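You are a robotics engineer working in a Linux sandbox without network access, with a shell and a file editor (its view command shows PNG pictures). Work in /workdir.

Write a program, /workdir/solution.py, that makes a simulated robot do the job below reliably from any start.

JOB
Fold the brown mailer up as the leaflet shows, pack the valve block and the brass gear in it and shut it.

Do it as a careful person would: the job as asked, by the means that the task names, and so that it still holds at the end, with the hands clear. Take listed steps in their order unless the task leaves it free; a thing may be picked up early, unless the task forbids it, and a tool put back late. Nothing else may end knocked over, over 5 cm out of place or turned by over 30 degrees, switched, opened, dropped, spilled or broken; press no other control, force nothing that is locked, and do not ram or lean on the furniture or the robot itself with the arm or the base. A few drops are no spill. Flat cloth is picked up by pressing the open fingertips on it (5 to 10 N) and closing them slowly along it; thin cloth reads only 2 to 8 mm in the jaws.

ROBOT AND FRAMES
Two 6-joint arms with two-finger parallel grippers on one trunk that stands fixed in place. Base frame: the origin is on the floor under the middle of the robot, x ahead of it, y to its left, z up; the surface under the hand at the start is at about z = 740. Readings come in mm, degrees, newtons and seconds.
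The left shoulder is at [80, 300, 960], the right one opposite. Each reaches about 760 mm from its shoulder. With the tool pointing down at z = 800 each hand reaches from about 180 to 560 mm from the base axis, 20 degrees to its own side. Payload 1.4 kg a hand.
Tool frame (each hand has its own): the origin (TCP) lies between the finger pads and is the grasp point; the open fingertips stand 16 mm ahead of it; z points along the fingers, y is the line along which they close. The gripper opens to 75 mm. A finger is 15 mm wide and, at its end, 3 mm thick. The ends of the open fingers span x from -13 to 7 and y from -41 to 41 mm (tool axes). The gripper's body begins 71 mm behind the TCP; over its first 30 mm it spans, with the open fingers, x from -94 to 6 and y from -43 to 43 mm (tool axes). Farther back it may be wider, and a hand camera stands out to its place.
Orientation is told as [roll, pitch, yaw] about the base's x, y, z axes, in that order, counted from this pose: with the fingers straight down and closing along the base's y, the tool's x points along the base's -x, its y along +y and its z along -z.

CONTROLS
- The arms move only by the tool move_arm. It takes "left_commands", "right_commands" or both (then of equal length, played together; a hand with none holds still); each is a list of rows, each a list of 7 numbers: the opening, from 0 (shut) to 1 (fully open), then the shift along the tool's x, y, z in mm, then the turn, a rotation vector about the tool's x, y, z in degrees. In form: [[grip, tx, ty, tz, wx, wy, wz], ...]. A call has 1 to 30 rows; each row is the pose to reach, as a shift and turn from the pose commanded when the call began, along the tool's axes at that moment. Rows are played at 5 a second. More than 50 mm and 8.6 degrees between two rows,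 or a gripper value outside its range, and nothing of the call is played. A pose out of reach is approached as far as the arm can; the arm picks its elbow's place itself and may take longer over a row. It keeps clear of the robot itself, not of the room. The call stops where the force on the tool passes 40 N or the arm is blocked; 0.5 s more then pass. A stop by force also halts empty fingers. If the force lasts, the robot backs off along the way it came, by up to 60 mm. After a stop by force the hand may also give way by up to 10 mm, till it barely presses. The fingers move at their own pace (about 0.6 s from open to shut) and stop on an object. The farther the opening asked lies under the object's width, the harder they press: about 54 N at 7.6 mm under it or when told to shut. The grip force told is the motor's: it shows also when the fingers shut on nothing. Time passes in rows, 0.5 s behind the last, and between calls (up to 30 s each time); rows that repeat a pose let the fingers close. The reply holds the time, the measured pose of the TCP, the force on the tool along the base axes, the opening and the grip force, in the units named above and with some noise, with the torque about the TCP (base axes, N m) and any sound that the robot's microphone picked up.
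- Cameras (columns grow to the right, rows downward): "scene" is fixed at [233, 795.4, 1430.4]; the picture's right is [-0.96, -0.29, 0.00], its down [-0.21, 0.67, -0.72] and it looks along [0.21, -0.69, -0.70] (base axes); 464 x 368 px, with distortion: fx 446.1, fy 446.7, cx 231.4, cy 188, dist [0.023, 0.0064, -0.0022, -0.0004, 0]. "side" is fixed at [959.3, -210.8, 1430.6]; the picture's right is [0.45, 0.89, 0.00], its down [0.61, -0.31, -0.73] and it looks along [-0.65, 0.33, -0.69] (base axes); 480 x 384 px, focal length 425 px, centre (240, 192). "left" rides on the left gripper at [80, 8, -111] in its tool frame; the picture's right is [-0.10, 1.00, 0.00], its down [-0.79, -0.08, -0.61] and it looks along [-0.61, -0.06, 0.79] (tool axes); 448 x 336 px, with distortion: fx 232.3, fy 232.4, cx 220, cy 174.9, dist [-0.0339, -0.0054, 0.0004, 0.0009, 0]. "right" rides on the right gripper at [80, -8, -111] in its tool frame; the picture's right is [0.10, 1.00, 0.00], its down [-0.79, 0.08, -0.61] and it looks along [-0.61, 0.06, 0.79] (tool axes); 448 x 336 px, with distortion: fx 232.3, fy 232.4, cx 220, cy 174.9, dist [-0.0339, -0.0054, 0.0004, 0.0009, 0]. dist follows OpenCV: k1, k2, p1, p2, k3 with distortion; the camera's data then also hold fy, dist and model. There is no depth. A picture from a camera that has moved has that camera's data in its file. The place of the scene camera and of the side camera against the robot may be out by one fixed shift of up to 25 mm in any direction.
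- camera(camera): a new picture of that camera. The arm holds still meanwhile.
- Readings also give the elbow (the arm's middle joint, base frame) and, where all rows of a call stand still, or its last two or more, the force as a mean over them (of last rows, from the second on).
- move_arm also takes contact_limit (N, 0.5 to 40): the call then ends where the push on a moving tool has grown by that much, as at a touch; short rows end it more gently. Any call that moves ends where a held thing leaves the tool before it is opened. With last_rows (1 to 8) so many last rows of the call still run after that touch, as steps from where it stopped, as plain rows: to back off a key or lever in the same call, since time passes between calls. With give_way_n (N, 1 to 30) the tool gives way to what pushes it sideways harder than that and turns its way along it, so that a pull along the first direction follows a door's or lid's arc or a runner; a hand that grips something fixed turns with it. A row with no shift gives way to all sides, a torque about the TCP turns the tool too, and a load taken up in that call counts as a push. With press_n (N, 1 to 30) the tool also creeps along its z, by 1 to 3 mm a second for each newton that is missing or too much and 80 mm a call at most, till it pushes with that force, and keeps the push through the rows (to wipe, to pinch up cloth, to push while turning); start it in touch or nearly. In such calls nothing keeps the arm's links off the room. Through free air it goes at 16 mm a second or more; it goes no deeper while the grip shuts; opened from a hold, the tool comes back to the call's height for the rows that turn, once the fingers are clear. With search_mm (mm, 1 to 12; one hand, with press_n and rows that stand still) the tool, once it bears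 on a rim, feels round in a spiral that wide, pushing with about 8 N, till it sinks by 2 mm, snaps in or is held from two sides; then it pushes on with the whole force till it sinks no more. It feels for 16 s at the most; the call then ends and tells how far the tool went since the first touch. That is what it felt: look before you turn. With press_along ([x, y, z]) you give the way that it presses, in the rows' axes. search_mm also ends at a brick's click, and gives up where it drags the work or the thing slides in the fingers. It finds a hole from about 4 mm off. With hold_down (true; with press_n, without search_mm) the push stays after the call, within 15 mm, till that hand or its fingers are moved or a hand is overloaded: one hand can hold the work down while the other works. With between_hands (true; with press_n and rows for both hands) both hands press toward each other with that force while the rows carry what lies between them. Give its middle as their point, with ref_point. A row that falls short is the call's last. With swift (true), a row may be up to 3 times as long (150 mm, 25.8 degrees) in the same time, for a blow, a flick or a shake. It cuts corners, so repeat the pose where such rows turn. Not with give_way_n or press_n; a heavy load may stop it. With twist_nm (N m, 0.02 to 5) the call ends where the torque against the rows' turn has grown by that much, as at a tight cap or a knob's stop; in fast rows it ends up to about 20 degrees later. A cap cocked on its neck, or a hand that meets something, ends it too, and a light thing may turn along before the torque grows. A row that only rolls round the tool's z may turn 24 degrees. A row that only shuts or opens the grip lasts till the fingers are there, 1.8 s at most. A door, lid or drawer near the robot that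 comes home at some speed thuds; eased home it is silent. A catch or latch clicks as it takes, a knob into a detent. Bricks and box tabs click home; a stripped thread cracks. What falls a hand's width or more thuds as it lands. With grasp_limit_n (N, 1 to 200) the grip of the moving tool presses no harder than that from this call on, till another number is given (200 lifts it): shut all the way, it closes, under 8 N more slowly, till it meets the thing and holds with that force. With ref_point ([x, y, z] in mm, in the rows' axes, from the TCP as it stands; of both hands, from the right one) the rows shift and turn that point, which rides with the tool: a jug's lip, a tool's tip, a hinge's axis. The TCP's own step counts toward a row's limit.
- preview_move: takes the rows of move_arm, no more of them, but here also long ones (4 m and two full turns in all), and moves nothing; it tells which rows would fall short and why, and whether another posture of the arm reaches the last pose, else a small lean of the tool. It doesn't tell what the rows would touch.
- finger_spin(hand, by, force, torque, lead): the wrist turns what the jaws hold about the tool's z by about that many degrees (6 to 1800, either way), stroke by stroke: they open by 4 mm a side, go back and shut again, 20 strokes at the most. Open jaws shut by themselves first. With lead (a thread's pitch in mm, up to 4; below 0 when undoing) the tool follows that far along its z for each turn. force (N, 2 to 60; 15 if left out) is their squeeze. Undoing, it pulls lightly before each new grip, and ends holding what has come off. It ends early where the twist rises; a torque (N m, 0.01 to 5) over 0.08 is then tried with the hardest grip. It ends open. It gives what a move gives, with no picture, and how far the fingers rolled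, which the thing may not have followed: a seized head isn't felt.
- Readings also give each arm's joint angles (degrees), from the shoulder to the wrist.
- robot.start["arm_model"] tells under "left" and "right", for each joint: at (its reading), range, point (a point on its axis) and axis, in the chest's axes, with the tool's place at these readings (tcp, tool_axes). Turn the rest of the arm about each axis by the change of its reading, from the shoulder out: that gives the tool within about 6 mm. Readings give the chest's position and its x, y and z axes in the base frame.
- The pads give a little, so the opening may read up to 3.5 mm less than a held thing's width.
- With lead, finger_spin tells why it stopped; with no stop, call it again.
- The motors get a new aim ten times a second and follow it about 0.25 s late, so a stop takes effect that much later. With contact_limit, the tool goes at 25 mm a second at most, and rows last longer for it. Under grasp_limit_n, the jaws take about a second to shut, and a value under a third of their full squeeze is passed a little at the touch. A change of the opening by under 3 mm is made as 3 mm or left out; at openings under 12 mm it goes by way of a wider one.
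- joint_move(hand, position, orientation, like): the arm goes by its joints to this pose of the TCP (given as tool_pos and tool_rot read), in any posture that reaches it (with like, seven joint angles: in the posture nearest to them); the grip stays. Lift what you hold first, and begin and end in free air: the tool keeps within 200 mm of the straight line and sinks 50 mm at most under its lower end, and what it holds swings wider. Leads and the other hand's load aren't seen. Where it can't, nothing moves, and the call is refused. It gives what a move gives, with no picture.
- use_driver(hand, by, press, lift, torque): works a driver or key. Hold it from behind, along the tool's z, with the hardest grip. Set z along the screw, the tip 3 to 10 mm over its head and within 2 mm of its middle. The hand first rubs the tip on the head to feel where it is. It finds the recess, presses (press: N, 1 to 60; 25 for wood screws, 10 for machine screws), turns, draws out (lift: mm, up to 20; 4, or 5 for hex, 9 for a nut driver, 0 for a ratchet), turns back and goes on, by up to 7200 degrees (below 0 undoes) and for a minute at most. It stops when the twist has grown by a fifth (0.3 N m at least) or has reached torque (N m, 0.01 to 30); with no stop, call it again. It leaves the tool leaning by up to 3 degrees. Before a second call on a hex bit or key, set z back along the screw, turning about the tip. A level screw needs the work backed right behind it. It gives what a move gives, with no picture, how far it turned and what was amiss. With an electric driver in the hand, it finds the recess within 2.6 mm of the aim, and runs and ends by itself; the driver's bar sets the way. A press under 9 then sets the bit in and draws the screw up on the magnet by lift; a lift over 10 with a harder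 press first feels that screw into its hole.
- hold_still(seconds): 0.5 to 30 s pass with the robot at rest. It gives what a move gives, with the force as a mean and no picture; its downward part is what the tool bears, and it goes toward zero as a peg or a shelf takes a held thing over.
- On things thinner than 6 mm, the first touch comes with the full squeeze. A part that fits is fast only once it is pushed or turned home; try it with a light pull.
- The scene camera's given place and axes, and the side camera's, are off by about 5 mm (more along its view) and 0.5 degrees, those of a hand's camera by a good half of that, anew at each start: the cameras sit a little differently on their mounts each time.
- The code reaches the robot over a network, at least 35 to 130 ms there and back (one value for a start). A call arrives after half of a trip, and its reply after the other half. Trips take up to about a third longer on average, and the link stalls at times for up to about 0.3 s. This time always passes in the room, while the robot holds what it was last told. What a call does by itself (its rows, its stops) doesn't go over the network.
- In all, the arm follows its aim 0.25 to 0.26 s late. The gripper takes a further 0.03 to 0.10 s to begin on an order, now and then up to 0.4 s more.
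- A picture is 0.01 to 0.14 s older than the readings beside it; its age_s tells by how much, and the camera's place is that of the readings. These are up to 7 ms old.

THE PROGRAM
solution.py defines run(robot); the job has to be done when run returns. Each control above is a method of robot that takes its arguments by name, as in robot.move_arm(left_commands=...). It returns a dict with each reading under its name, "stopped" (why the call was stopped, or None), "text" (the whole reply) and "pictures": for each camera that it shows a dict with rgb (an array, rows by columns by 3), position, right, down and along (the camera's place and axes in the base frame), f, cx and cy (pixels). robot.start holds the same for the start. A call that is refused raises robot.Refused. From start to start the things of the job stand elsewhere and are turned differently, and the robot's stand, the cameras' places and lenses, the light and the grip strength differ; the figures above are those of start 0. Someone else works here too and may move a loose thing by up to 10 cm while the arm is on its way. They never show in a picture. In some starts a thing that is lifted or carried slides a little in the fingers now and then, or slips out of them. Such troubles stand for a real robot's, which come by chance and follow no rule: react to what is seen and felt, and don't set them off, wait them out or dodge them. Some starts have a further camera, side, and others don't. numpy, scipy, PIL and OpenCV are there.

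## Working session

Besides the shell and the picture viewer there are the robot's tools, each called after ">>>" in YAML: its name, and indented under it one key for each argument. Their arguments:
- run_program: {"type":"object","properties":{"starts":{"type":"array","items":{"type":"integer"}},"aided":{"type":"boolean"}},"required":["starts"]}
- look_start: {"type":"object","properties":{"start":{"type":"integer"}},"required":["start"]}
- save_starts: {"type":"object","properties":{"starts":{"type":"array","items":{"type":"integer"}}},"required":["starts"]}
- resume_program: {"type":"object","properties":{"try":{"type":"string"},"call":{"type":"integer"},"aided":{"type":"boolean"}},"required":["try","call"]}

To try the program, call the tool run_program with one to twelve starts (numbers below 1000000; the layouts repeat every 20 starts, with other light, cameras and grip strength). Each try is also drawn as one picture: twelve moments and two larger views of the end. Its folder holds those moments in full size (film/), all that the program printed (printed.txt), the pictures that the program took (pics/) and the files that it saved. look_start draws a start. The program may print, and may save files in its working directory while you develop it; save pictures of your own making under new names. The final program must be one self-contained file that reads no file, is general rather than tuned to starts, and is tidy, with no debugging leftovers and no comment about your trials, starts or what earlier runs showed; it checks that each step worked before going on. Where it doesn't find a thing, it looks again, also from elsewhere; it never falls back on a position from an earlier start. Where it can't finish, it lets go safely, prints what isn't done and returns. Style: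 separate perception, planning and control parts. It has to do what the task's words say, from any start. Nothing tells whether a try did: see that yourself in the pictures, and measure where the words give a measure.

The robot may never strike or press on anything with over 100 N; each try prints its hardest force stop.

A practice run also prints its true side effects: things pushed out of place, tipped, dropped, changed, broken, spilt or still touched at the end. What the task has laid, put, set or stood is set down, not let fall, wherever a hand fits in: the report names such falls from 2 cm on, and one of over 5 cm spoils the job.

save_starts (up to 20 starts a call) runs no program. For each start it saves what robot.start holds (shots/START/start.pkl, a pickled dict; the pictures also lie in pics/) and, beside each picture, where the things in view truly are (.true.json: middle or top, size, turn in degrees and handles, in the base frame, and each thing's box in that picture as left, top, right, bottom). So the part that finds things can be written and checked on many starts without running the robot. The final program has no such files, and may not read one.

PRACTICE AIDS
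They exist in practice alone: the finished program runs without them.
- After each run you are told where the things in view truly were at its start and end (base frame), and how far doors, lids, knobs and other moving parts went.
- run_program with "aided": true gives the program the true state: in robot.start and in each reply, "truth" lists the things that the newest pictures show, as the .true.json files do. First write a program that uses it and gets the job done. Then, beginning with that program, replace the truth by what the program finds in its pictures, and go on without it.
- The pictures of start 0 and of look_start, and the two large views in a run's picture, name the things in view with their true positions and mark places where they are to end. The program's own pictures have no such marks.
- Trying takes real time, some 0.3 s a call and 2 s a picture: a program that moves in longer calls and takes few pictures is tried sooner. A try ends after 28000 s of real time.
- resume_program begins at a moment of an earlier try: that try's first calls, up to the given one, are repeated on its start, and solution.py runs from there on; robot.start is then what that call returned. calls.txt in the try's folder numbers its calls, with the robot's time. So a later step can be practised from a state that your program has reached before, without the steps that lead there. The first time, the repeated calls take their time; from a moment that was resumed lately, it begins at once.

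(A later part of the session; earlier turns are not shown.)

```bash
cd /workdir && cat src/d_planning.py
```

```text
# ======================================================================
# Planning: tool poses for the left hand in the mailer's frame; the right hand mirrors them
# ======================================================================

MIRROR = np.diag([1.0, -1.0, 1.0, 1.0])


def attitude(lean, swing=0.0, spin=0.0):
    """The hand leans outward by lean, that lean is swung toward the robot, and the hand spins about its fingers."""
    return turn(Z, swing) @ turn(X, -lean) @ from_rpy(0, 0, spin)


class Way(NamedTuple):
    """A way point: the tool's pose, the opening, and the force with which a point of the tool pushes."""
    pose: np.ndarray
    opening: float
    force: np.ndarray = np.zeros(3)
    point: np.ndarray = TIP

    def shifted(self, shift):
        return self._replace(pose=pose(shift) @ self.pose)

    def pushing(self, force):
        return self._replace(force=np.array(force, float))

    def toward(self, other, share):
        rot = between(self.pose, other.pose, share)[:3, :3]
        opening, force, point, place = (a + share * (b - a) for a, b in zip(
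            (*self[1:], apply(self.pose, self.point)), (*other[1:], apply(other.pose, other.point))))
        return Way(pose(place - rot @ point, rot), opening, force, point)


def fingertip_at(place, rot, opening=0.0, finger=1):
    """The way point that puts the inner edge of one fingertip at a place."""
    point = TIP + finger * opening / 2 * Y
    return Way(pose(np.array(place, float) - rot @ point, rot), opening, point=point)


def placed(hand, frame, path):
    """A path planned for the left hand, for this hand in the base frame."""
    flip = np.eye(4) if hand == "left" else MIRROR
    return [Way(frame @ flip @ way.pose @ flip, way.opening, (frame @ flip)[:3, :3] @ way.force, apply(flip, way.point))
            for way in path]


def unplaced(hand, frame, way):
    """The reverse of placed, for one way point."""
    flip = np.eye(4) if hand == "left" else MIRROR
    return placed(hand, flip @ inverse(frame) @ flip, [way])[0]


def withdrawn(way, distance):
    """A way point drawn back along the fingers."""
    return way.shifted(-distance * way.pose[:3, 2])


CREASE_MOMENT = 1.95  # N mm for each mm of a crease's length
ABOVE_TABLE = 2.0


def finger_attitude(heading, tilt, lean):
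    """The fingers close along a heading; the hand leans along it, and tilts across it to its camera's side."""
    return turn(Z, heading) @ turn(X, -lean) @ turn(Y, -tilt) @ from_rpy(0, 0, 0)


class Flap(NamedTuple):
    """A flap that lies flat and is lifted by its edge with the inner face of one open finger."""
    hinge: np.ndarray
    outward: np.ndarray
    length: float
    moment: float
    thrust: tuple  # along the flap, while it is low and once it is high
    rot: np.ndarray
    finger: int
    opening: float = OPENING
    sway: np.ndarray = np.zeros(3)  # how the hand turns for each degree that the flap rises

    def way(self, reach, height, push=(0, 0), across=0.0, rot=None, opening=None):
        place = self.hinge + reach * self.outward + height * Z + across * Y
        way = fingertip_at(place, self.rot if rot is None else rot, self.opening if opening is None else opening, self.finger)
        return way.pushing(push[0] * self.outward + push[1] * Z)

    def catching(self):
        """Down on the table beside the edge; the finger then eases off and rises slowly, so that it slides against the edge."""
        beside, thrust = self.length + 6, min(self.thrust[0], 9)
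        path = [self.way(beside, 10), self.way(beside, ABOVE_TABLE - 4, (0, -5))]
        path += [self.way(self.length, ABOVE_TABLE - 4 * share, (-thrust, -5 * share)) for share in np.linspace(1, 0, 10)]
        return path + [self.on_edge(np.degrees(rise / self.length)) for rise in np.linspace(0, 5, 19)]

    def on_edge(self, angle, share=1.0):
        """The fingertip bears on the edge, along the flap; friction carries the flap."""
        along = share * np.interp(angle, (20, 45), self.thrust)
        across = share * min(1, angle / 13) * self.moment / self.length
        push = -along * cos(angle) - across * sin(angle), across * cos(angle) - along * sin(angle)
        rot = from_rotvec(angle * self.sway) @ self.rot
        return self.way(self.length * cos(angle), ABOVE_TABLE + self.length * sin(angle), push, rot=rot)

    def on_pad(self, angle, **more):
        """The edge of the raised flap lies against the finger's pad."""
        across = self.moment / self.length
        along = np.interp(angle, (25, 60), (1.2, 0)) * across
        push = -along * cos(angle) - across * sin(angle), across * cos(angle) - along * sin(angle)
        return self.way(self.length * cos(angle) + CARD / 2 * sin(angle), self.length * sin(angle) - 16, push, **more)

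    def on_face(self, angle, lever, moment, **more):
        force = moment / lever
        return self.way(lever * cos(angle) + CARD / 2 * sin(angle), CARD / 2 * (1 - cos(angle)) + lever * sin(angle),
                        (-force * sin(angle), force * cos(angle)), **more)


WALL_MOMENT = CREASE_MOMENT * 2 * EAR_HINGE
FRONT = Flap(np.array([-HALF_DEPTH, 28, 0]), -X, WALL, WALL_MOMENT, (14, 10.5), finger_attitude(-90, -2, -7), -1, 52, -0.12 * X)
FLAT_FRONT = FRONT._replace(thrust=(11, 11), sway=0.42 * Y - 0.35 * X)  # the pad stays on the edge only if the finger turns with it
BACK_EAR = Flap(np.array([83, EAR_HINGE, 0]), Y, EAR, CREASE_MOMENT * 58, (6.5, 6.5), finger_attitude(0, 8, 6), 1)
SIDE_WALL = Flap(np.array([0, HALF_WIDTH, 0]), Y, 129.8, CREASE_MOMENT * 115, (6.5, 5), finger_attitude(0, 25, 5), 1)


def holding(u, v, tilt=35.0, back=8.0):
    """Shut fingertips on the card; the hand is narrow along u."""
    return fingertip_at((u, v, CARD + 5 * sin(tilt) + 3 * sin(back)), finger_attitude(-90, tilt, -back))


class Hold(NamedTuple):
    """Shut fingertips press on the card; the hand comes in from a way point."""
    way: Way
    force: float
    back: float = 90.0
    aside: tuple = (0, 0, 0)

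    @property
    def entry(self):
        return withdrawn(self.way, self.back).shifted(self.aside)


HOLD_FOR_BACK = Hold(holding(15, 15, 35, 19), 16)
HOLD_FOR_FRONT = Hold(holding(36, 0, 37, -20), 16, 90, (-30, 0, 20))
HOLD_ASIDE = Hold(fingertip_at((0, 42, CARD + 2.5), finger_attitude(0, 18, 14)), 14, 120, (0, 30, 0))
HOLD_TO_RIGHT = Hold(holding(15, 140, 25, 0), 4)
HOLD_OUTSIDE = Hold(fingertip_at((15, 151, CARD + 2.5), finger_attitude(0, 10, 26)), 16)


def _posts(*posts, opening=0.0):
    return [Way(pose(place, finger_attitude(*angles)), opening) for place, angles in posts]


STATION = pose((370, 0, TABLE))  # the frame of the poses that don't depend on where the mailer lies
REST, *LOOKOUTS = _posts(((-60, 300, 200), (-45, 10, 0)), ((15, 220, 215), (-26, 7, 0)), ((-40, 260, 205), (-122, 8, 11)))
SURVEY = _posts(((-25, 205, 130), (-100, 25, -35)), ((55, 0, 120), (-90, 10, 5)), ((15, 140, 130), (-40, 40, 60)),
                ((-50, 40, 175), (55, -10, 50)), ((-65, 30, 155), (40, 30, 5)), ((45, 95, 100), (45, 35, -5)),
                ((40, 75, 135), (55, -20, -5)))
SEARCH = _posts(((30, 370, 215), (0, 10, 0)), ((110, 340, 200), (5, 28, 0)), ((-60, 380, 220), (0, -8, 0)),
                ((100, 170, 210), (-10, 22, 0)))
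OVER_BOX = _posts(((-40, 150, 150), (-80, 5, 0)), ((-14, 22, 105), (-90, -7, 0)), opening=OPENING)  # in the mailer's frame
SHELF_FRONT, SHELF_TOP = 175.0, 865.0


def intrusion(way, table):
    """How far a hand would reach into the robot's own shelf, or past the free top of the table, where the leaflet leans."""
    x, y, z = apply(way.pose, np.vstack(hand_parts(way.opening) + [CAMERA_STICK])).T
    depth = np.minimum(SHELF_FRONT - x, SHELF_TOP - z)
    if table:
        depth = np.maximum(depth, np.minimum(x - 0.4 * (z - TABLE) - table.far, 320 - np.abs(y)))
    return depth.max()


def feasible(arm, table, path):
    """Whether an arm reaches these way points with room to spare."""
    joints = arm.middle
    for way in path:
        joints, miss = arm.solve(way.pose, joints)
        if miss > 0.5 or np.abs(joints[:, None] - arm.range).min() < 4 or intrusion(way, table) > -6:
            return False
        if np.linalg.norm(arm.chain(joints)[1][3] - arm.points[1]) > arm.stretch - 8:
            return False
    return True


def clear_of(mailer, way):
    """Whether a hand keeps off the borders of the mailer's raised panels."""
    borders = edge_points(mailer.stacked())
    borders = apply(inverse(way.pose), borders[borders[:, 2] > TABLE + 10])
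    return not any(((borders > part.min(0) - 6) & (borders < part.max(0) + 6)).all(1).any()
                   for part in hand_parts(way.opening) + [CAMERA_STICK])


WORK_SPAN = (369.0, 391.0)  # the mailer's distance at which the hands have room and reach


def span_for_back(table):
    """Where the flat blank has room before the leaflet, and the hands have room before the robot."""
    farthest = np.clip(table.far - 303, 284, 350)
    return max(farthest - 30, 268), farthest


def span_for_front(table):
    """Where the front wall's edge stands out over the table's edge, or else leaves room for a finger on the table."""
    if table.near > 260:
        return 348, min(table.near + 106, 376)
    nearest = max(348, table.near + 130)
    return nearest, nearest + 28


def span_for_lid(table):
    """Where a hand gets in between the half raised lid and the leaflet."""
    farthest = min(table.far - 280, 370)
    return farthest - 22, farthest


class Purchase(NamedTuple):
    """Where shut fingertips bear on the blank's rim to slide it: they come down at the mouth and move in to the seat."""
    mouth: tuple
    seat: tuple
    attitudes: tuple


NOTCH = Purchase((128, 125), (121, 101), ((-90, 16, 0), (-90, 16, -10), (-65, 20, -18), (-45, 25, -25)))
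BETWEEN_TABS = Purchase((0, 246), (0, 225), ((-90, -6, 0), (-90, 0, 0), (-45, 0, 0)))


def sliding(hand, arm, table, purchase, start, goal):
    """The path that takes the blank from one frame to another. The fingers lean ahead, so that their tips brush the table lightly."""
    mouth, seat = (np.array([u, SIDE[hand] * v, -3.5]) for u, v in purchase[:2])
    line = [apply(between(start, goal, share), seat) for share in (0, 0.25, 0.5, 0.75, 1)]
    places = [apply(start, mouth) + height * Z for height in (90, 22, 10, 0)] + line + [line[-1] + height * Z for height in (1, 2, 3, 4, 5)]
    places += [apply(goal, 0.3 * seat + 0.7 * mouth) + height * Z for height in (6, 12, 90)]
    if not all(table.bears(place, 8) for place in places):
        return None
    for ahead, angles in product((15, 7, 0), purchase.attitudes):
        upright = placed(hand, np.eye(4), [Way(pose(rot=finger_attitude(*angles)), 0)])[0].pose[:3, :3]
        rot = turn(unit(np.cross(Z, line[-1] - line[0])), ahead) @ upright
        path = [fingertip_at(place + np.abs(rot[2, :2]) @ (5.5, 3) * Z, rot) for place in places]
        if feasible(arm, table, path):
            return path
    return None


class Grasp(NamedTuple):
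    """The fingers reach down the sides of an item; they close along y of the frame."""
    hand: str
    frame: np.ndarray
    tilt: float
    lean: float

    def way(self, opening, height=0.0):
        place = 2 * self.tilt / PACKING_TILT, 0, 5.5 + height + max(opening, 36) / 2 * abs(sin(self.lean))
        return placed(self.hand, self.frame, [fingertip_at(place, finger_attitude(0, self.tilt, self.lean), opening, 0)])[0]

    def reachable(self, arm, table, mailer):
        path = [withdrawn(self.way(OPENING), back) for back in (HOVER, 100, 80, 60, 30, 0)] + [self.way(0, 25)]
        return all(clear_of(mailer, way) for way in path) and feasible(arm, table, path)


PACKING_TILT, HOVER = 35.0, 120.0
CLEARING = 355.0  # how far to either side the hands pass low over the table while they fold


def grasps(hand, item, frame):
    """Ways to take an item, the best first."""
    turns = np.arange(-120, 76, 15) if item.round else wrap(SIDE[hand] * yaw_of(frame) + np.array([0, 180]))
    options = [(abs(heading + 10) / 60 + abs(tilt - PACKING_TILT) / 4 + abs(lean) / 3, heading, tilt, lean)
               for heading in turns if -140 < heading < 95 for tilt in (PACKING_TILT, 45, 20, 5) for lean in (0, -7, 7, -13, 13)]
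    return [Grasp(hand, on_table(*frame[:2, 3], SIDE[hand] * heading, TABLE), tilt, lean) for _, heading, tilt, lean in sorted(options)]


def tipping(item, grasp):
    """The fingers come down astride the top of an item that stands, and one pushes it over toward free space."""
    way, across = grasp.way(50, 0.6 * item.height), grasp.frame[:3, 1]
    free = apply(STATION, (50, SIDE[grasp.hand] * 320, 0)) - grasp.frame[:3, 3]
    return [withdrawn(way, 35), way, way] + [way.shifted(np.copysign(44, across @ free) * across)] * 3


def gap_to_blank(point, start, goal):
    """How near the flat blank comes to a point while it slides from one frame to another."""
    spots = np.array([apply(inverse(between(start, goal, share)), point) for share in np.linspace(0, 1, 12)])
    return 0.0 if (panel_at(spots) >= 0).any() else np.linalg.norm((spots[:, None] - EDGE_POINT)[..., :2], axis=2).min()


def out_of_the_way(item, frame, start, goal):
    return np.abs(apply(frame, item.corners)[:, 1]).min() > CLEARING and gap_to_blank(frame[:3, 3], start, goal) > item.radius + 12


def parking_places(hand, item, table, start, goal):
    """Frames where an item can wait while the mailer is folded, the best first."""
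    frames = [on_table(x, SIDE[hand] * y, 0, TABLE) for y in (395, 430, 465, 500) for x in (430, 480, 380, 530, 330)]
    return [frame for frame in frames if table.bears(frame[:3, 3], item.radius + 15) and out_of_the_way(item, frame, start, goal)]


def lift_path(flap, angle):
    """From the caught edge up to an angle."""
    return [flap.on_edge(a) for a in np.linspace(0, angle, int(angle // 6) + 1)[1:]]


def sprung_back(angle):
    """Where a crease comes to rest after it was folded to an angle."""
    return 0.57 * (angle - 12)


def release_path(flap, angle):
    """Back down to where the flap rests, and off its edge."""
    rest = sprung_back(angle)
    back = [flap.on_edge(a, share) for a, share in zip(np.linspace(angle, rest, 4), (0.7, 0.5, 0.3, 0))]
    return back + [back[-1].shifted(10 * flap.outward + 3 * Z)]


def wall_moment(angle):
    """What it takes to hold a wall at an angle; near the floor its ears press on the side walls."""
    return np.interp(angle, (0, 13, 133, 146), (0, 1, 1, 2.5)) * WALL_MOMENT


def sweep(way_at, start, end, step=8):
    return [way_at(a) for a in np.linspace(start, end, int(abs(end - start) // step) + 2)]


def slack(path):
    return [way.pushing((0, 0, 0)) for way in path]


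def behind_back_wall(angle, lever, v, gap):
    """A place outside the back wall, or the lid that goes on from it, and the push that holds the wall there."""
    bend = min(angle, 13) * max(0, 1 - WALL / lever)
    outward = np.array([sin(angle + bend), 0, -cos(angle + bend)])
    top = np.array([HALF_DEPTH + WALL * cos(angle), v, CARD / 2 + WALL * sin(angle)])
    place = top + (lever - WALL) * np.cross(outward, Y) + (CARD / 2 + gap) * outward
    return place, -outward * wall_moment(angle) / lever


def on_raised_ear(angle, tilt, opening=0.0):
    """The fingers take the ear of the lying back wall from its tip, and turn with the wall."""
    place = apply(ear_pose("back", angle, 55), (HALF_DEPTH + 40, EAR_HINGE + 28, CARD / 2))
    way = fingertip_at(place, turn(Y, -angle) @ finger_attitude(0, tilt, 35), opening, 0)
    return way.pushing(behind_back_wall(angle, 50, 0, 0)[1])


def ear_lift_path(hand, arm, table, frame):
    """Way points over the ear and round it, and on up with the wall."""
    for top, tilt in product((56, 50, 45), (-5, 0, -10, 5, -15, -20, -25)):
        entry = on_raised_ear(0, tilt, 62)
        path = [withdrawn(entry, 35).shifted((-15, 0, 30)), withdrawn(entry, 35), entry]
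        path += sweep(lambda angle: on_raised_ear(angle, tilt), 0, top, 6)
        if feasible(arm, table, placed(hand, frame, path)):
            return path
    return None


def at_back_wall(angle):
    """Shut fingers carry the lid's far end over, and move down to the wall for the last of the way."""
    share = np.interp(angle, (80, 115), (0, 1))
    rot = between(pose(rot=attitude(72, np.interp(angle, (25, 70), (17, 10)))), pose(rot=finger_attitude(-90, 42, 5)), share)[:3, :3]
    place, push = behind_back_wall(angle, np.interp(angle, (25, 95, 115, 138), (180, 176, 125, 66)), 84 - 20 * share, 7 - 3.5 * share)
    point = TIP - 24 * (1 - share) * Z
    return Way(pose(place - rot @ point, rot), 0.0, push, point)


def at_front_wall(angle):
    """The near finger pushes the wall over; the wall's top passes between the fingers."""
    rot = finger_attitude(-90, np.interp(angle, (40, 80), (15, 35)), -np.interp(angle, (100, 150), (5, 10)))
    more = dict(rot=rot, across=np.interp(angle, (70, 130), (-4, 18)), opening=np.interp(angle, (45, 100), (OPENING, 24)))
    if angle < 85:
        return FRONT.on_pad(angle, **more)
    return FRONT.on_face(angle, np.interp(angle, (110, 140), (45, 50)), 0.7 * WALL_MOMENT, **more)


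def nudging_front_wall(angle):
    return FRONT.on_face(angle, 50, 0.3 * WALL_MOMENT, rot=finger_attitude(-90, 38, -22), across=32, opening=0).shifted(-3 * X)


def ear_pose(wall, wall_angle, angle):
    return Mailer(np.eye(4), {wall: wall_angle, f"left {wall} ear": angle}).panel_poses()[f"left {wall} ear"]


def at_ear(wall, wall_angle, angle):
    """Shut fingers on the outer face of the left ear of the front or back wall."""
    panel, lever = ear_pose(wall, wall_angle, angle), 40
    if wall == "front":
        u, gap = -HALF_DEPTH - np.interp(angle, (60, 120), (12, 20)), 5.5
        rot = finger_attitude(-90, np.interp(angle, (60, 130), (42, 38)), np.interp(angle, (0, 150), (-8, 8)))
    else:
        u, gap = HALF_DEPTH + np.interp(angle, (20, 90), (36, 25)), 4
        rot = finger_attitude(0, np.interp(angle, (20, 100), (12, 32)), np.interp(angle, (10, 90, 150), (62, 30, 25)))
    place = apply(panel, (u, EAR_HINGE + lever, -gap))
    return fingertip_at(place, rot).pushing(panel[:3, 2] * CREASE_MOMENT * 58 / lever)


def on_back_ear(wall_angle, opening=0.0, height=0.0):
    """The fingers take the back wall's ear by its faces and turn with the wall."""
    place = apply(ear_pose("back", wall_angle, 90), (HALF_DEPTH + 33, EAR_HINGE + 37, CARD / 2))
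    return fingertip_at(place + height * (Z - 0.85 * X), finger_attitude(0, max(wall_angle - 45, -2) + height / 4, 0), opening, 0)


def at_side(angle):
    """Up to 90 degrees the side rises as one; from there to 270 the inner wall rolls over, ending between the fingers."""
    bend = max(angle - 90, 0)
    angles = {"left outer": min(angle, 90), "left rim": min(bend, 90), "left inner": max(bend - 90, 0)}
    panel = Mailer(np.eye(4), angles).panel_poses()["left inner"]
    lever = np.interp(angle, (40, 90), (45, 34))
    rot = finger_attitude(0, np.interp(angle, (10, 70, 150), (12, 30, 38)), np.interp(angle, (10, 90, 180, 250), (62, 22, 18, 0)))
    place = apply(panel, (0, 168.1 + lever, -np.interp(angle, (90, 180, 230), (5, 3, 0))))
    across = (HALF_WIDTH + CARD / 2 - place[1]) / rot[1, 1]
    opening = np.interp(angle, (90, 130), (0, 60)) if angle < 180 else min(60, across + 2)
    force = CREASE_MOMENT * 112 / (lever + np.interp(angle, (90, 105), (70, 3))) * panel[:3, 2]
    if angle > 180:
        force[1] = -np.interp(angle, (180, 240), (0, 2))
    return fingertip_at(place, rot, opening, -1).pushing(force)


def behind_side(angle):
    """The jaws are open round a side that is bent already: one finger raises the outer wall, then the other comes down inside."""
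    panel = Mailer(np.eye(4), {"left outer": min(angle, 90)}).panel_poses()["left outer"]
    rot = finger_attitude(0, np.interp(angle, (10, 70, 150), (12, 30, 38)), np.interp(angle, (45, 90, 200), (62, 45, 13)))
    way = fingertip_at(apply(panel, (0, HALF_WIDTH + 42, -2)), rot, np.interp(angle, (90, 200), (70, 47)), 1)
    return way.pushing(np.interp(angle, (60, 90), (3, 1)) * panel[:3, 2] - np.interp(angle, (120, 200), (0, 4)) * Z)


def on_rim(opening, height=0.0, force=0.0):
    """The fingers straddle the double wall, and the palm lies over its top."""
    rot = finger_attitude(0, 43, 0)
    return Way(pose(np.array([-30, 94.5, 68 + height]) - rot @ PALM, rot), opening, -force * Z, PALM)


def at_foot_of_side(opening, lean=0.0):
    """The fingertips straddle the double wall just over the floor."""
    return fingertip_at((0, 100.5 - max(opening, 12) / 2 + 3 * (opening > 0), 9.5), finger_attitude(0, 28, lean), opening, 0)


def lid_panel(name, lid=0.0, tuck=0.0, wing=0.0):
    return Mailer(np.eye(4), {"back": 90, "lid": lid, "tuck": tuck, "left wing": wing}).panel_poses()[name]


LID_ROOT, LID_END = HALF_DEPTH + WALL, HALF_DEPTH + WALL + LID


def on_front_wall(opening):
    return fingertip_at((-HALF_DEPTH, 25, 38), finger_attitude(-90, 30, 0), opening, 0)


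def at_wing(angle):
    """The near finger pushes the wing round; the far one comes up behind the lid and bears against it."""
    panel, lever = lid_panel("left wing", wing=angle), 36
    rot = finger_attitude(-90, np.interp(angle, (0, 60, 115), (52, 58, 76)), 0)
    place = apply(panel, (LID_ROOT + 50, HALF_LID + lever, -np.interp(angle, (0, 90), (5, 0))))
    opening = min(60, HALF_DEPTH + CARD / 2 + np.interp(angle, (105, 135), (14, 0)) - place[0])
    force = CREASE_MOMENT * 100 / lever * panel[:3, 2]
    force[0] = min(force[0], 0)
    return fingertip_at(place, rot, opening, -1).pushing(force * np.interp(angle, (130, 165), (1, 0)))


def on_tuck(angle, opening=0.0):
    """The fingers take the tuck by its faces and turn with it as far as the wrist can."""
    place = apply(lid_panel("tuck", tuck=angle), (LID_END + 43, 25, 0 if opening else CARD / 2))
    return fingertip_at(place, finger_attitude(-90, 45, -min(angle, 72)), opening, 1)


def pushing_tuck(angle):
    """The upper finger pushes the tuck on; it draws back to keep its lever, as the lid leans under the push."""
    return on_tuck(angle, 22).shifted(-np.interp(angle, (72, 80), (9, 12)) * X).pushing((1.3, 0, -6))


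JAW_DEPTH = 45.0


def over_tuck(depth):
    """The jaws go down over the lid and narrow, so that the near finger folds the tuck in between them."""
    far, near = np.interp(depth, (8, 32), (22, 2)), np.interp(depth, (-26, 0, 20, JAW_DEPTH), (-39, -45, -43, -38))
    place, opening = (HALF_DEPTH + CARD / 2 + far, 20, WALL + LID + 3 - depth), far - near
    force = np.interp(depth, (-25, 0, 25), (0, 4, 4)) * np.array([0.15, 0, -1])
    return fingertip_at(place, finger_attitude(-90, 35, 0), opening, 1).pushing(force)


def carrying_lid(angle, opening=40.0, force=4.0):
    """Lid and tuck lie between the jaws and turn with the hand; the far pad bears on the lid's end."""
    lean = angle + min(angle / 2, 4)
    place = apply(lid_panel("lid", lid=angle), (LID_END + CARD / 2, 20, 0)) + JAW_DEPTH * np.array([sin(lean), 0, -cos(lean)])
    return fingertip_at(place, finger_attitude(-90, 35, -lean), opening, 1).pushing(-force * Z)


def astride_lid(lid, tuck, force=0.0):
    """One fingertip stands on the tuck and, once the hand may lean, one on the lid; each stays on its spot."""
    near = apply(lid_panel("tuck", lid=lid, tuck=tuck), (LID_END + 35, 20, 0))
    span = apply(lid_panel("lid", lid=lid), (LID_END - 42, 20, 0)) - near
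    rot = finger_attitude(-90, 28, -max(np.degrees(np.arctan2(span[2], span[0])), 0))
    return fingertip_at(near - 2.5 * rot[:, 2], rot, np.linalg.norm(span), -1).pushing(-force * Z)


def on_lid(lid, lean, opening, force):
    """The far fingertip presses on the lid."""
    place = apply(lid_panel("lid", lid=lid), (LID_END - 42, 20, -2.5))
    return fingertip_at(place, finger_attitude(-90, 28, -lean), opening, 1).pushing(-force * Z)
```

```bash
cd /workdir && ls runs/152_start156 runs/152_start156/film runs/152_start156/pics | head -150 | tr '\n' ' '; echo; sed -n 150,300p runs/152_start156/calls.txt | cut -c1-170; grep -n "class Table" -A60 src/c_perception.py
```

```text
runs/152_start156: calls.txt film film.png pics printed.txt solution.py  runs/152_start156/film: 00_0s.png 01_25s.png 02_52s.png 03_84s.png 04_109s.png 05_139s.png 06_178s.png 07_232s.png 08_293s.png 09_362s.png 10_447s.png 11_541s.png  runs/152_start156/pics: 000_left.json 000_left.png 000_right.json 000_right.png 000_scene.json 000_scene.png 000_side.json 000_side.png 003_left.json 003_left.png 004_right.json 004_right.png 007_left.json 007_left.png 008_right.json 008_right.png 010_left.json 010_left.png 012_right.json 012_right.png 016_left.json 016_left.png 018_left.json 018_left.png 021_left.json 021_left.png 023_left.json 023_left.png 026_left.json 026_left.png 028_left.json 028_left.png 030_left.json 030_left.png 034_right.json 034_right.png 037_right.json 037_right.png 039_right.json 039_right.png 042_right.json 042_right.png 044_right.json 044_right.png 046_right.json 046_right.png 049_right.json 049_right.png 053_left.json 053_left.png 055_left.json 055_left.png 057_left.json 057_left.png 069_left.json 069_left.png 070_right.json 070_right.png 072_left.json 072_left.png 073_right.json 073_right.png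 077_right.json 077_right.png 079_right.json 079_right.png 082_right.json 082_right.png 095_left.json 095_left.png 096_right.json 096_right.png 098_left.json 098_left.png 099_right.json 099_right.png 103_right.json 103_right.png 105_right.json 105_right.png 107_right.json 107_right.png 118_left.json 118_left.png 119_right.json 119_right.png 121_left.json 121_left.png 122_right.json 122_right.png 132_left.json 132_left.png 133_right.json 133_right.png 136_left.json 136_left.png 137_right.json 137_right.png 151_left.json 151_left.png 154_left.json 154_left.png 165_left.json 165_left.png 168_left.json 168_left.png 179_left.json 179_left.png 181_left.json 181_left.png 194_left.json 194_left.png 195_right.json 195_right.png 197_left.json 197_left.png 198_right.json 198_right.png 219_left.json 219_left.png 221_left.json 221_left.png 237_left.json 237_left.png 239_left.json 239_left.png 253_left.json 
150 268.5 s move_arm
151 268.6 s camera
152 271.7 s move_arm
153 275.7 s move_arm
154 276.9 s move_arm
155 279.6 s move_arm
156 282.2 s move_arm
157 288.9 s move_arm
158 290.0 s move_arm
159 291.2 s move_arm
160 293.4 s move_arm
161 295.1 s move_arm
162 295.2 s camera
163 295.3 s camera
164 299.3 s move_arm
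165 299.4 s camera
166 299.6 s camera
167 302.7 s move_arm
168 307.2 s move_arm
169 309.0 s move_arm
170 311.9 s move_arm
171 318.6 s move_arm
172 320.8 s move_arm
173 322.0 s move_arm
174 323.9 s move_arm
175 324.9 s move_arm
176 326.4 s move_arm
177 333.1 s move_arm
178 335.3 s move_arm
179 337.7 s move_arm
180 340.2 s move_arm
181 341.2 s move_arm
182 343.7 s move_arm
183 345.3 s move_arm
184 345.4 s camera
185 349.3 s move_arm
186 349.4 s camera
187 352.5 s move_arm
188 356.8 s move_arm
189 361.1 s move_arm
190 362.1 s move_arm
191 363.2 s move_arm
192 364.2 s move_arm
193 365.3 s move_arm
194 366.5 s move_arm
195 367.5 s move_arm
196 368.5 s move_arm
197 371.8 s move_arm
198 373.0 s move_arm
199 375.5 s move_arm
200 377.1 s move_arm
201 377.2 s camera
202 381.1 s move_arm
203 381.2 s camera
204 384.3 s move_arm
205 390.2 s move_arm
206 391.4 s move_arm
207 393.9 s move_arm
208 396.5 s move_arm
209 400.0 s move_arm
210 402.0 s move_arm
211 403.8 s move_arm
212 405.3 s move_arm
213 407.7 s move_arm
214 409.4 s move_arm
215 409.5 s camera
216 409.6 s camera
217 413.8 s move_arm
218 413.9 s camera
219 414.1 s camera
220 417.2 s move_arm
221 421.8 s move_arm
222 423.0 s move_arm
223 424.7 s move_arm
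224 424.8 s camera
225 428.7 s move_arm
226 428.9 s camera
227 432.0 s move_arm
228 433.4 s move_arm
229 434.6 s move_arm
230 437.0 s move_arm
231 439.9 s move_arm
232 441.1 s move_arm
233 442.3 s move_arm
234 444.0 s move_arm
235 445.0 s move_arm
236 447.2 s move_arm
237 448.9 s move_arm
238 449.0 s camera
239 449.1 s camera
240 453.0 s move_arm
241 453.1 s camera
242 453.2 s camera
243 456.3 s move_arm
244 460.4 s move_arm
245 461.7 s move_arm
246 462.9 s move_arm
247 464.6 s move_arm
248 465.6 s move_arm
249 467.8 s move_arm
250 469.5 s move_arm
251 469.6 s camera
252 469.8 s camera
253 473.7 s move_arm
254 473.9 s camera
255 474.0 s camera
256 477.1 s move_arm
257 481.2 s move_arm
258 482.4 s move_arm
259 483.7 s move_arm
260 485.3 s move_arm
261 486.4 s move_arm
262 488.6 s move_arm
263 490.2 s move_arm
264 490.4 s camera
265 490.5 s camera
266 494.4 s move_arm
267 494.5 s camera
268 494.6 s camera
269 497.7 s move_arm
270 501.8 s move_arm
271 503.1 s move_arm
272 504.3 s move_arm
273 505.9 s move_arm
274 507.0 s move_arm
275 509.2 s move_arm
276 510.9 s move_arm
277 511.0 s camera
278 511.1 s camera
279 515.0 s move_arm
280 515.1 s camera
281 515.3 s camera
282 518.3 s move_arm
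283 522.4 s move_arm
284 523.6 s move_arm
285 524.9 s move_arm
286 526.5 s move_arm
287 527.5 s move_arm
288 529.8 s move_arm
289 531.4 s move_arm
290 531.5 s camera
291 531.7 s camera
292 535.6 s move_arm
293 535.7 s camera
294 535.8 s camera
295 538.9 s move_arm
296 541.3 s move_arm
209:class Table:
210-    """Where the table's top is free, as the pictures around the flat blank show it."""
211-
212-    def __init__(self, views, frame):
213-        tint, seen = mosaic(views, "tint")
214-        card = (panel_at(apply(inverse(frame), GROUND)) >= 0).astype(np.uint8)
215-        beside, around = (cv2.dilate(card, np.ones((size, size))) for size in (7, 21))
216-        self.tint = np.median(tint[(around > beside) & seen], 0)
217-        top = cv2.medianBlur((self.shows_top(tint, 0.06) & seen).astype(np.uint8), 5)
218-        x, y = GROUND[:, 0, 0], GROUND[0, :, 1]
219-        middle = np.searchsorted(x, frame[0, 3])
220-        self.near = float(np.median(x[middle - np.argmin(top[middle::-1, np.abs(y) < 400], 0)])) + CELL
221-        taken = ((np.linalg.norm(tint - self.tint, axis=-1) > 0.055) & (beside == 0)).astype(np.uint8)
222-        taken[-1] = 1
223-        broad = cv2.morphologyEx(cv2.medianBlur(taken, 3), cv2.MORPH_OPEN, np.ones((1, 35)))  # wider than any item
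224-        self.far = float(np.percentile(x[middle + np.argmax(broad[middle:, np.abs(y) < 150], 0)], 25))
225-        wide = top[(x > self.near + 20) & (x < self.far - 20)].mean(0) > 0.3
226-        self.sides = float(y[wide].min()), float(y[wide].max())
227-
228-    def shows_top(self, tint, tolerance):
229-        """Whether tints are those of the table, of the card or of a blend of both."""
230-        share = np.clip(tint @ self.tint / (self.tint @ self.tint), -0.1, 1.1)
231-        return np.linalg.norm(tint - share[..., None] * self.tint, axis=-1) < tolerance
232-
233-    def bears(self, point, margin):
234-        return point[0] > self.near + margin and self.sides[0] + margin < point[1] < self.sides[1] - margin
235-
236-
237-def _coloured(view, item, least):
238-    return (cv2.GaussianBlur(view.tint, (0, 0), 0.7) @ np.float32(item.hue) > least) & (view.hidden == 0)
239-
240-
241-def share_in_box(view, item, frame):
242-    """How much of an item's top a view from above shows between the walls of the box."""
243-    spots = np.stack(np.meshgrid(np.arange(-54, 55), np.arange(-88, 89), [CARD + ITEM_HEIGHT]), -1)[:, :, 0]
244-    shown, seen = view.sample(_coloured(view, item, 1.8).astype(np.uint8), view.project(apply(frame, spots))[0])
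245-    top = cv2.contourArea(cv2.convexHull(item.corners[:, :2].astype(np.float32)))
246-    return cv2.medianBlur(shown * seen, 5).sum() / top
247-
248-
249-def _patches(view, item, table):
250-    """Hulls of the patches of an item's colour on the table, with none, some or all of the glare beside them."""
251-    coloured, bright, hulls = _coloured(view, item, 1), view.rgb[..., :2].min(2), {}
252-    for glare in (255, 240, 210, 180):
253-        glaring = (bright > glare) & (view.cardness < 0.3) & (view.hidden == 0)
254-        count, labels = cv2.connectedComponents(cv2.morphologyEx((coloured | glaring).astype(np.uint8), cv2.MORPH_CLOSE, np.ones((3, 3))))
255-        for label in np.flatnonzero(np.bincount(labels[coloured], minlength=count)[1:] > 25) + 1:
256-            patch = (labels == label).astype(np.uint8)
257-            hull = cv2.convexHull(cv2.findNonZero(patch)).astype(np.float32)
258-            spots = view.on_level(hull, TABLE + ITEM_HEIGHT / 2)
259-            if not np.isfinite(spots).all() or np.ptp(spots, axis=0).max() > 4 * item.radius or cv2.contourArea(hull) < 20:
260-                continue
261-            around = (cv2.dilate(patch, np.ones((15, 15))) > cv2.dilate(patch, np.ones((7, 7)))) & (view.hidden == 0)
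262-            if table.shows_top(view.tint[around], 0.1).sum() > 0.6 * around.sum() and table.bears(spots.mean(0), 5):
263-                hulls[hull.tobytes()] = hull
264-    return hulls.values()
265-
266-
267-class Sight(NamedTuple):
268-    """How well an item's shape fits a picture (1 at best), and in which stance and frame."""
269-    fit: float = 0.0
```

```bash
cd /workdir && cat dev/build.sh dev/xU.py; ls dev | tr '\n' ' '; grep -h "table" runs/*/log.txt 2>/dev/null | grep -i "near" | awk '{print}' | sort | uniq | head -5; grep -n "def mosaic" -B8 -A22 src/c_perception.py
```

```text
#!/bin/bash
# dev/build.sh [experiment file] [state pickle]: builds solution.py
cd /workdir
cat src/[a-z]_*.py > solution.py
if [ -n "$1" ]; then
  cat dev/dbg.py >> solution.py
  if [ -n "$2" ]; then echo "STATE='$(base64 -w0 $2)'" >> solution.py; fi
  cat $1 >> solution.py
fi
python3 -c "import solution"
TRUTH = False
an1.py an2.py an3.py an4.py base.py blank.png build.sh c1.py c2.py c3.py c4.py c5.py c6.py cal141.py calib.pkl cast.py chk.py d1.py d2.py d20.py d21.py d22.py d23.py d24.py d25.py d26.py dbg.py dbg_old.py design.py design2.py design3.py dry.py e1.py e2.py e3.py e4.py e5.py e6.py e7.py fit0.py fm.py geo.py lay.py lg.sh load.py m_scene0.png m_scene1.png m_side.png m_side0.png m_side1.png mont.py mosaics.pkl mosaics0.pkl mosaics1.pkl old_job.py p1.py p10.py p11.py p12.py p13.py p14.py p15.py p16.py p17.py p18.py p19.py p2.py p3.py p4.py p5.py p6.py p7.py p8.py p9.py pp.py probe.py q1.py q2.py q3.py s0_left.png s0_right.png s0_scene.png s0_side.png se.sh seq.py sl.py solution_103.py solution_113.py solution_141.py solution_152.py src_091 src_094 src_101 src_103 src_105 src_113 src_126 src_137 src_141 src_152 src_c10 st.py states.py sub.py sum.py t.png t1.py t2.py t3.py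 t30.py t31.py t4.py t5.py t6.py t7.py t8.py tb.py tb2.py tb3.py tb4.py tb5.py tk.py tk2.py unused.py v1.py v2.py v2d.py v3.py x1.py x10.py x11.py x12.py x13.py x14.py x15.py x16.py x17.py x18.py x2.py x3.py x4.py x40.py x41.py x42.py x43.py x44.py x45.py x46.py x5.py x50.py x51.py x52.py x53.py x54.py x55.py x56.py x57.py x58.py x6.py x60.py x61.py x62.py x63.py x64.py x65.py x7.py x70.py x71.py x72.py x8.py x9.py xP.py xT.py xU.py 163-        in_light, light = find_steps(self.view, self.view.light, self.pixels, self.normals, reach, either_way=True)
164-        return np.where(self.free, in_colour, in_light), np.clip(np.where(self.free, colour / 0.7, light / 0.08) - 0.3, 0, 1)
165-
166-
167-CELL = 4.0
168-GROUND = np.stack(np.meshgrid(np.arange(-200, 900, CELL), np.arange(-650, 650, CELL), [TABLE], indexing="ij"), -1)[:, :, 0]
169-
170-
171:def mosaic(views, layer):
172-    """One layer of the pictures, laid out on the table's plane, and where any picture shows it."""
173-    total, weights = 0, np.zeros(GROUND.shape[:2] + (1,))
174-    for view in views:
175-        pixels, depth = view.project(GROUND)
176-        values, seen = view.sample(getattr(view, layer), pixels)
177-        steepness = unit(view.pose[:3, 3] - GROUND)[..., 2]
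178-        weight = (seen * (depth > 30) * (steepness > 0.25) * steepness ** 4)[..., None]
179-        total, weights = total + weight * values.reshape(*weight.shape[:2], -1), weights + weight
180-    return (total / (weights + 1e-9)).astype(np.float32), weights[..., 0] > 0
181-
182-
183-def find_blank(views):
184-    """The frame of the flat blank, roughly, and how well its shape fits there (1 at best)."""
185-    ground = mosaic(views, "cardness")[0][..., 0]
186-    half = int(340 / CELL)
187-    around = np.stack(np.meshgrid(*[np.arange(-half, half + 1) * CELL] * 2, [0], indexing="ij"), -1)[:, :, 0]
188-    best = (-1, None)
189-    for yaw in range(-180, 180, 3):
190-        inside = (panel_at(around @ turn(Z, yaw)) >= 0).astype(np.float32)
191-        ring = cv2.dilate(inside, np.ones((15, 15), np.uint8)) - inside
192-        _, fit, _, (column, row) = cv2.minMaxLoc(cv2.matchTemplate(ground, inside / inside.sum() - ring / ring.sum(), cv2.TM_CCORR))
193-        if fit > best[0]:
```

```bash
cd /workdir && for f in runs/*/log.txt; do l=$(grep -m1 -i "near" $f); [ -n "$l" ] && echo "$f $l"; done | awk '{split($1,a,"start"); split(a[2],b,"/"); print b[1]%20, b[1], $0}' | sort -n -k1 -k2 | cut -c1-150 | awk '!s[$2]++' | head -80
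```

```text
(no output)
```

```bash
cd /workdir && cat dev/dbg.py; cat dev/xT.py; cat dev/tb5.py; cat dev/cal141.py
```

```text
# ---------------------------------------------------------------- development helpers
import pickle, base64, time, traceback, builtins, io, sys, types
np.set_printoptions(precision=1, suppress=True, linewidth=200)
ArmModel.DRAG = np.array([0.6, 1.6, 1.3, 0.22, 0.22, 0.08])
def push(self, point):
    """The force with which a point of the tool pushes; the joints with least friction count most."""
    tool, points, axes = self.model.chain(self.joints)
    borne = np.cross(axes, (tool[:3, 3] - points) / 1000) @ self.force + axes @ self.torque
    levers = np.cross(axes, (apply(tool, point) - points) / 1000)
    return -np.linalg.lstsq(levers / ArmModel.DRAG[:, None], borne / ArmModel.DRAG, rcond=None)[0]

_read = Hand.read
def _read_more(self, reply):
    _read(self, reply); self.squeeze, self.torque = reply[f"{self.name}_gripper_force"], np.array(reply[f"{self.name}_ft_torque"])
Hand.read = _read_more
def wait(self, seconds=0.5):
    self._take_in(self.robot.hold_still(seconds=seconds))

Hand.push, Body.wait, Hand.adrift, Body.clicked, Mailer.tipped = push, wait, False, False, False
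AB = {'front wall': 'front', 'back wall': 'back', 'lid': 'lid', 'tuck flap': 'tuck'}
for _h in HANDS:
    AB.update({f'{_h} front ear': f'{_h} front ear', f'{_h} back ear': f'{_h} back ear', f'{_h} outer wall': f'{_h} outer',
               f'{_h} wall top': f'{_h} rim', f'{_h} inner wall': f'{_h} inner', f'{_h} lid wing': f'{_h} wing'})
def short(n): return ''.join(x[0] for x in n.split()) if ' ' in n else n[0].upper()
TEXT, CASES, ITEMLOG = [], [], []
TRUTH, FIRST, LAST, STATES = False, 0, 99, {}
def log(*a): TEXT.append(' '.join(map(str, a)))
def print(*a): builtins.print(' '.join(map(str, a))[:700 if 'Trace' in str(a) or 'Error' in str(a) else 90]); log('PRINT', *a)
def site(k=1):
    st = [f'{f.name}:{f.lineno}' for f in traceback.extract_stack() if f.name not in ('move', 'travel', '<module>', 'call', 'diff', '_play', '_traced', 'follow', 'run', 'site', 'post', 'carry', '<listcomp>', '<genexpr>', '<lambda>')]
    return '>'.join(st[-k:])
class Spy:
    seen = None; body = None
    def diff(s, name, r):
        f = s.fine(); now = dict(x=f[0, 3], y=f[1, 3], yaw=yaw_of(f), tilt=s.T['brown mailer']['tilt'], **{short(k): v for k, v in s.angles().items()})
        for k in ('valve block', 'brass gear', 'leaflet'):
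            if k in s.T: now.update({short(k) + a: v for a, v in zip('xyz', s.T[k].get('centre', ()))})
        if s.seen is None: s.seen = now
        ch = {k: v for k, v in now.items() if abs(v - s.seen.get(k, 0)) > (1.5 if k in ('x', 'y', 'yaw') else 2.5)}
        F = [np.linalg.norm(r[f'{h}_ft_force']) for h in HANDS]
        if ch or max(F) > 15:
            log(f'  ~{s.n} {site()} F={F[0]:.0f},{F[1]:.0f} w={r["left_gripper_width"]:.0f},{r["right_gripper_width"]:.0f}', ' '.join(f'{k}={v:.0f}' for k, v in ch.items())); s.seen = {**s.seen, **ch}
    def __init__(s, robot, n=0):
        s.r = robot; s.start = robot.start; s.Refused = robot.Refused; s.n = n; s.T = {}; s.fresh = set(); s.last = dict(robot.start); s.take(robot.start)
    def take(s, r):
        s.last.update(r)
        for t in r.get('truth', []): s.T[t['name'].replace('brown mailer ', '')] = t
        if 'truth' in r: s.fresh = {AB.get(t['name'].replace('brown mailer ', '')) for t in r['truth']}
    def __getattr__(s, name):
        def call(**kw):
            r = getattr(s.r, name)(**kw); s.n += 1; s.take(r)
            extra = {k: v for k, v in r.items() if not k.startswith(('left_', 'right_', 'chest', 'truth', 'pict', 'text', 'time', 'stopped', 'taken', 'stops so far', 'left joints', 'right joints'))}
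            if extra or r.get('stopped'): log(f'  #{s.n} EXTRA {site(2)}', str(extra)[:200], r.get('stopped'))
            if 'brown mailer' in s.T and 'left_ft_force' in r: s.diff(name, r)
            return r
        return call
    def frame(s):
        m = s.T['brown mailer']; return on_table(*m['centre'][:2], m['yaw'] + 90, TABLE)
    def fine(s):
        A, B = [(0, 0)], [s.T['brown mailer']['centre'][:2]]
        for k, p in (('front wall', (-56.5, 0)), ('back wall', (56.5, 0)), ('left outer wall', (0, 98.2)), ('right outer wall', (0, -98.2))):
            if k in s.T and np.linalg.norm(apply(s.frame(), (*p, 0))[:2] - s.T[k]['pivot'][:2]) < 4: A.append(p); B.append(s.T[k]['pivot'][:2])
        if len(A) < 3: return s.frame()
        a, b = np.array(A) @ (1, 1j), np.array(B) @ (1, 1j); r = ((b - b.mean()) * (a - a.mean()).conj()).sum(); r /= abs(r); c = b.mean() - r * a.mean()
        return on_table(c.real, c.imag, np.degrees(np.angle(r)), TABLE)
    def boxed(s): return s.angles().get('right inner', 0) > 80 and s.angles().get('right outer', 0) > 85
    def angles(s): return {v: s.T[k]['now'] for k, v in AB.items() if k in s.T}
    def state(s):
        m = s.T.get('brown mailer')
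        if not m: return ''
        f = s.fine()
        return f"{f[0,3]:.1f} {f[1,3]:.1f} y{yaw_of(f):.1f} t{m['tilt']} " + ' '.join(f"{short(k)}={v:.0f}{'' if k in s.fresh else '?'}" for k, v in s.angles().items() if abs(v) >= 1.5 and not (s.boxed() and k not in ('lid', 'tuck') and 87 < v < 92.5))
def sh(job, h, tag=''):
    body, frame = job.body, job.mailer.frame; H = body[h]; tip = H.aim.point; I = inverse(frame); r = lambda v: ' '.join(f'{x:.1f}' for x in v)
    log(f"#{body.robot.n} {tag} {h[0]} tip={r(apply(I @ H.pose, tip))} err={r(apply(I @ H.pose, tip) - apply(I @ H.aim.pose, tip))} P={r(H.push(tip) @ frame[:3, :3])} |F|={np.linalg.norm(H.force):.0f} w={H.width:.0f}/{H.squeeze:.0f} | {body.robot.state()}")
def _module():
    m = types.ModuleType('sol'); m.__dict__.update(globals()); sys.modules['sol'] = m
    for v in list(globals().values()):
        if isinstance(v, (type, types.FunctionType)) and v.__module__ == __name__: v.__module__ = 'sol'
def save(name, job):
    _module(); spy, views = job.body.robot, job.views; job.body.robot, job.views = None, []
    pickle.dump(dict(job=job, n=spy.n, T=spy.T, time=spy.last['time']), open(f'{name}.pkl', 'wb')); job.body.robot, job.views = spy, views
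def restore(robot):
    class U(pickle.Unpickler):
        def find_class(s, m, n): return globals()[n] if m == 'sol' else super().find_class(m, n)
    d = U(io.BytesIO(base64.b64decode(STATE))).load(); spy = Spy(robot, d['n']); spy.T = {**d['T'], **spy.T}; job = d['job']; job.body.robot = spy
    for H in job.body.hands.values(): H.read(robot.start)
    if not hasattr(job, 'sights'): job.sights = {i.name: Sight(1, i, job.items[i.name]) for i in ITEMS if i.name in job.items}
    if isinstance(job.brought, set): job.brought = dict.fromkeys(job.brought, 'right')
    known = [v for v in globals().values() if isinstance(v, Hold)]
    job.holds = {h: (next((k for k in known if np.allclose(k.way.pose, by.way.pose)), by) if isinstance(by, Hold) else by, w) for h, (by, w) in job.holds.items()}
    return job
_png = lambda a: cv2.imencode('.png', a)[1]
_init = View.__init__
def _view_init(view, picture, *a):
    _init(view, picture, *a); view.picture = {k: v for k, v in picture.items() if k != 'rgb'}
View.__init__ = _view_init
def packed(job, view):
    return dict(hand=view.hand, joints=view.joints, pose=view.pose, hidden=_png(view.hidden), picture={**view.picture, 'rgb': _png(view.rgb)}, colour=job.body[view.hand].card_colour)
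def truth(job):
    spy = job.body.robot; spy.camera(camera='scene'); job.body.wait()
    return Mailer(spy.fine(), spy.angles())
_recognise = Job.recognise
_fit, FITS = Tracker.fit, []
def _kept_fit(tracker, *a): FITS.append(a); return _fit(tracker, *a)
Tracker.fit = _kept_fit
def _logged(job, widely):
    t = time.process_time(); seen, agreement = _recognise(job, widely); t = time.process_time() - t
    guesses, loose, spread = FITS[0]; FITS.clear()
    true, spy = truth(job), job.body.robot
    off = ' '.join(f'{short(k)}:{seen.angles[k]:.0f}/{true.angles[k]:.0f}' for k in CREASES if abs(seen.angles[k] - true.angles[k]) > 4)
    log(f'#{spy.n} t={spy.last["time"]:.0f} SEE{len(CASES)}', spy.state(), '| err', motion_vector(inverse(true.frame) @ seen.frame)[[0, 1, 5]], off, f"a={agreement:.2f} {t:.0f}s", "TIPPED" * seen.tipped)
    CASES.append(dict(n=spy.n, step=job.step, views=[packed(job, v) for v in job.views], guesses=[(g.frame, g.angles) for g in guesses], loose=loose, spread=spread,
                      frame=true.frame, angles=true.angles, tilt=spy.T['brown mailer']['tilt'], items={k: spy.T.get(k) for k in ('valve block', 'brass gear')}, table=vars(job.body.table)))
    return (true, 1.0) if TRUTH else (seen, agreement)
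Job.recognise = _logged
_sight = Job.best_sight
def _logged_sight(job, item, views):
    sight = _sight(job, item, views); frame, fit = sight.frame, sight.fit; spy = job.body.robot; t = spy.T.get(item.name)
    log(f'#{spy.n} SIGHT {site(2).split('>')[0]} {item.name} views={len(views)} fit={fit:.2f}', sight.item and sight.item.height, None if frame is None else np.r_[frame[:2, 3], yaw_of(frame)], t and (t['centre'], t['yaw']))
    if len(views) == 1: ITEMLOG.append(dict(n=spy.n, item=item.name, view=packed(job, views[0]), true=t, table=vars(job.body.table)))
    return sight
Job.best_sight = _logged_sight
_peek = Job.look_into_box
def _logged_peek(job, hand):
    view = _peek(job, hand); spy = job.body.robot; job.body.wait(); log(f'#{spy.n} PEEK', hand, *[f'{i.name} {share_in_box(view, i, job.mailer.frame):.2f} {apply(inverse(spy.fine()), spy.T[i.name]["centre"])}' for i in ITEMS])
    ITEMLOG.append(dict(n=spy.n, item='box', view=packed(job, view), true={k: spy.T.get(k) for k in ('valve block', 'brass gear')}, frame=spy.fine(), angles=spy.angles(), table=vars(job.body.table)))
    return view
Job.look_into_box = _logged_peek
TRACE, JOB = [], []
_play0 = Body._play
def _traced(body, rows, **o):
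    aims = rows[-1]
    try: _play0(body, rows, **o)
    finally:
        frame = JOB[0].mailer.frame if JOB and JOB[0].mailer else np.eye(4); I = inverse(frame); r = lambda v: ','.join(f'{x:.0f}' for x in v); q = lambda v: ','.join(f'{x:.1f}' for x in v)
        TRACE.append(f'{body.robot.n} {site()} ' + ' | '.join(f"{h[0]} at={r(apply(I @ w.pose, w.point))} err={q(apply(I @ body[h].pose, w.point) - apply(I @ w.pose, w.point))} ff={r(w.force @ frame[:3, :3])} P={r(body[h].push(w.point) @ frame[:3, :3])} F={np.linalg.norm(body[h].force):.0f} w={body[h].width:.0f}" for h, w in aims.items()))
        if TEXT and TEXT[-1].startswith(f'  ~{body.robot.n} '): TRACE[-1] += ' >> ' + ' '.join(TEXT[-1].split()[4:])
Body._play = _traced
def go(job, first, last):
    JOB[:] = [job]
    spy = job.body.robot
    for k, (name, step) in list(enumerate(job.steps()))[first:last + 1]:
        job.step = k
        if k: save(f's{k}', job)
        log(f'=== {k} {name} call {spy.n} t={spy.last["time"]:.0f}'); step(); job.free_hands()
        if k == 0:
            true = truth(job); log('survey err', motion_vector(inverse(true.frame) @ job.mailer.frame)[[0, 1, 5]], job.body.table.near, job.body.table.far, job.body.table.sides)
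    save(f's{k + 1}', job); log(f'=== {k + 1} END call {spy.n} t={spy.last["time"]:.0f}')
def main(robot):
    job = restore(robot) if FIRST else Job(Body(Spy(robot)))
    try:
        if FIRST: job.step = FIRST; job.views = job.look_from([h for h in HANDS if h not in job.holds], LOOKOUTS) if FIRST in (1, 10, 11) else []
        go(job, FIRST, LAST); job.free_hands()
    except (Unfinished, Trouble) as t:
        print('STOPPED', job.step, t); job.back_off()
    truth(job); print(job.body.robot.state())
def run(robot):
    try: main(robot)
    except Exception: print(traceback.format_exc()[-700:])
    finally:
        pickle.dump(CASES, open('cases.pkl', 'wb')); pickle.dump(ITEMLOG, open('items.pkl', 'wb')); open('trace.txt', 'w').write('\n'.join(TRACE) + '\n'); open('log.txt', 'w').write('\n'.join(TEXT) + '\n')
TRUTH = True
__name__='x'
exec(open('/workdir/dev/tb4.py').read())
res={}
for run in order:
    m=M[run]; mosaic=lambda v,l:(m['tint'],m['seen']); t=Table(None,m['frame'])
    res.setdefault(int(run.split('start')[1])%20,[]).append(f'{t.near:.0f}/{t.far:.0f}/{t.sides[0]:.0f},{t.sides[1]:.0f}')
for k,v in res.items(): print(k,FAR[k],*v)
__name__='x'
exec(open('/workdir/dev/tb.py').read())
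def recal(run, like):
    job = state(like, 1)['job']; views = pics(run, 22); body = job.body
    posts = [(w, w) for w in LOOKOUTS + SEARCH[:1] for _ in (0, 1)] + [(w, REST) for w in SURVEY] * 2
    for v, (own, other) in zip(views, posts):
        for h, w in ((v.hand, own), (OTHER[v.hand], other)):
            H = body[h]; p = placed(h, STATION, [w])[0].pose; c = Calibration(H.model)
            j = H.model.solve(inverse(c.base) @ p, H.model.middle)[0]; j = j - c.offsets(j)
            if h == v.hand: v.joints = j; v.pose = c.camera(j, v.reported)
            parts = [apply(p, part) for part in hand_parts(0)]
            v.hide(parts[:-1] if h == v.hand else parts + H.model.links(j), 6)
    views = views[:len(posts)]
    for h in HANDS:
        c = card_colour([v for v in views if v.hand == h])
        for v in views:
            if v.hand == h: v.balance(c)
    frame, fit = find_blank(views)
    S = [Sighting(v, frame) for v in views]
    cals, frame, kept = calibrate({h: body[h].calibration for h in HANDS}, frame, [s for s in S if s.good])
    return job, cals, frame, S, kept
if len(sys.argv) > 1:
    np.set_printoptions(precision=1, suppress=True, linewidth=200)
    for run in sys.argv[1:]:
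        job, cals, frame, S, kept = recal(run, '142_start123')
        print(run, frame[:2,3], yaw_of(frame), ' '.join(f"{s.view.hand[0]}{s.support}{'' if s in kept else 'X' if s.good else 'x'}" for s in S))
        for h in HANDS: print(h, cals[h].errors)
    for h in HANDS: print('142', h, job.body[h].calibration.errors)
```

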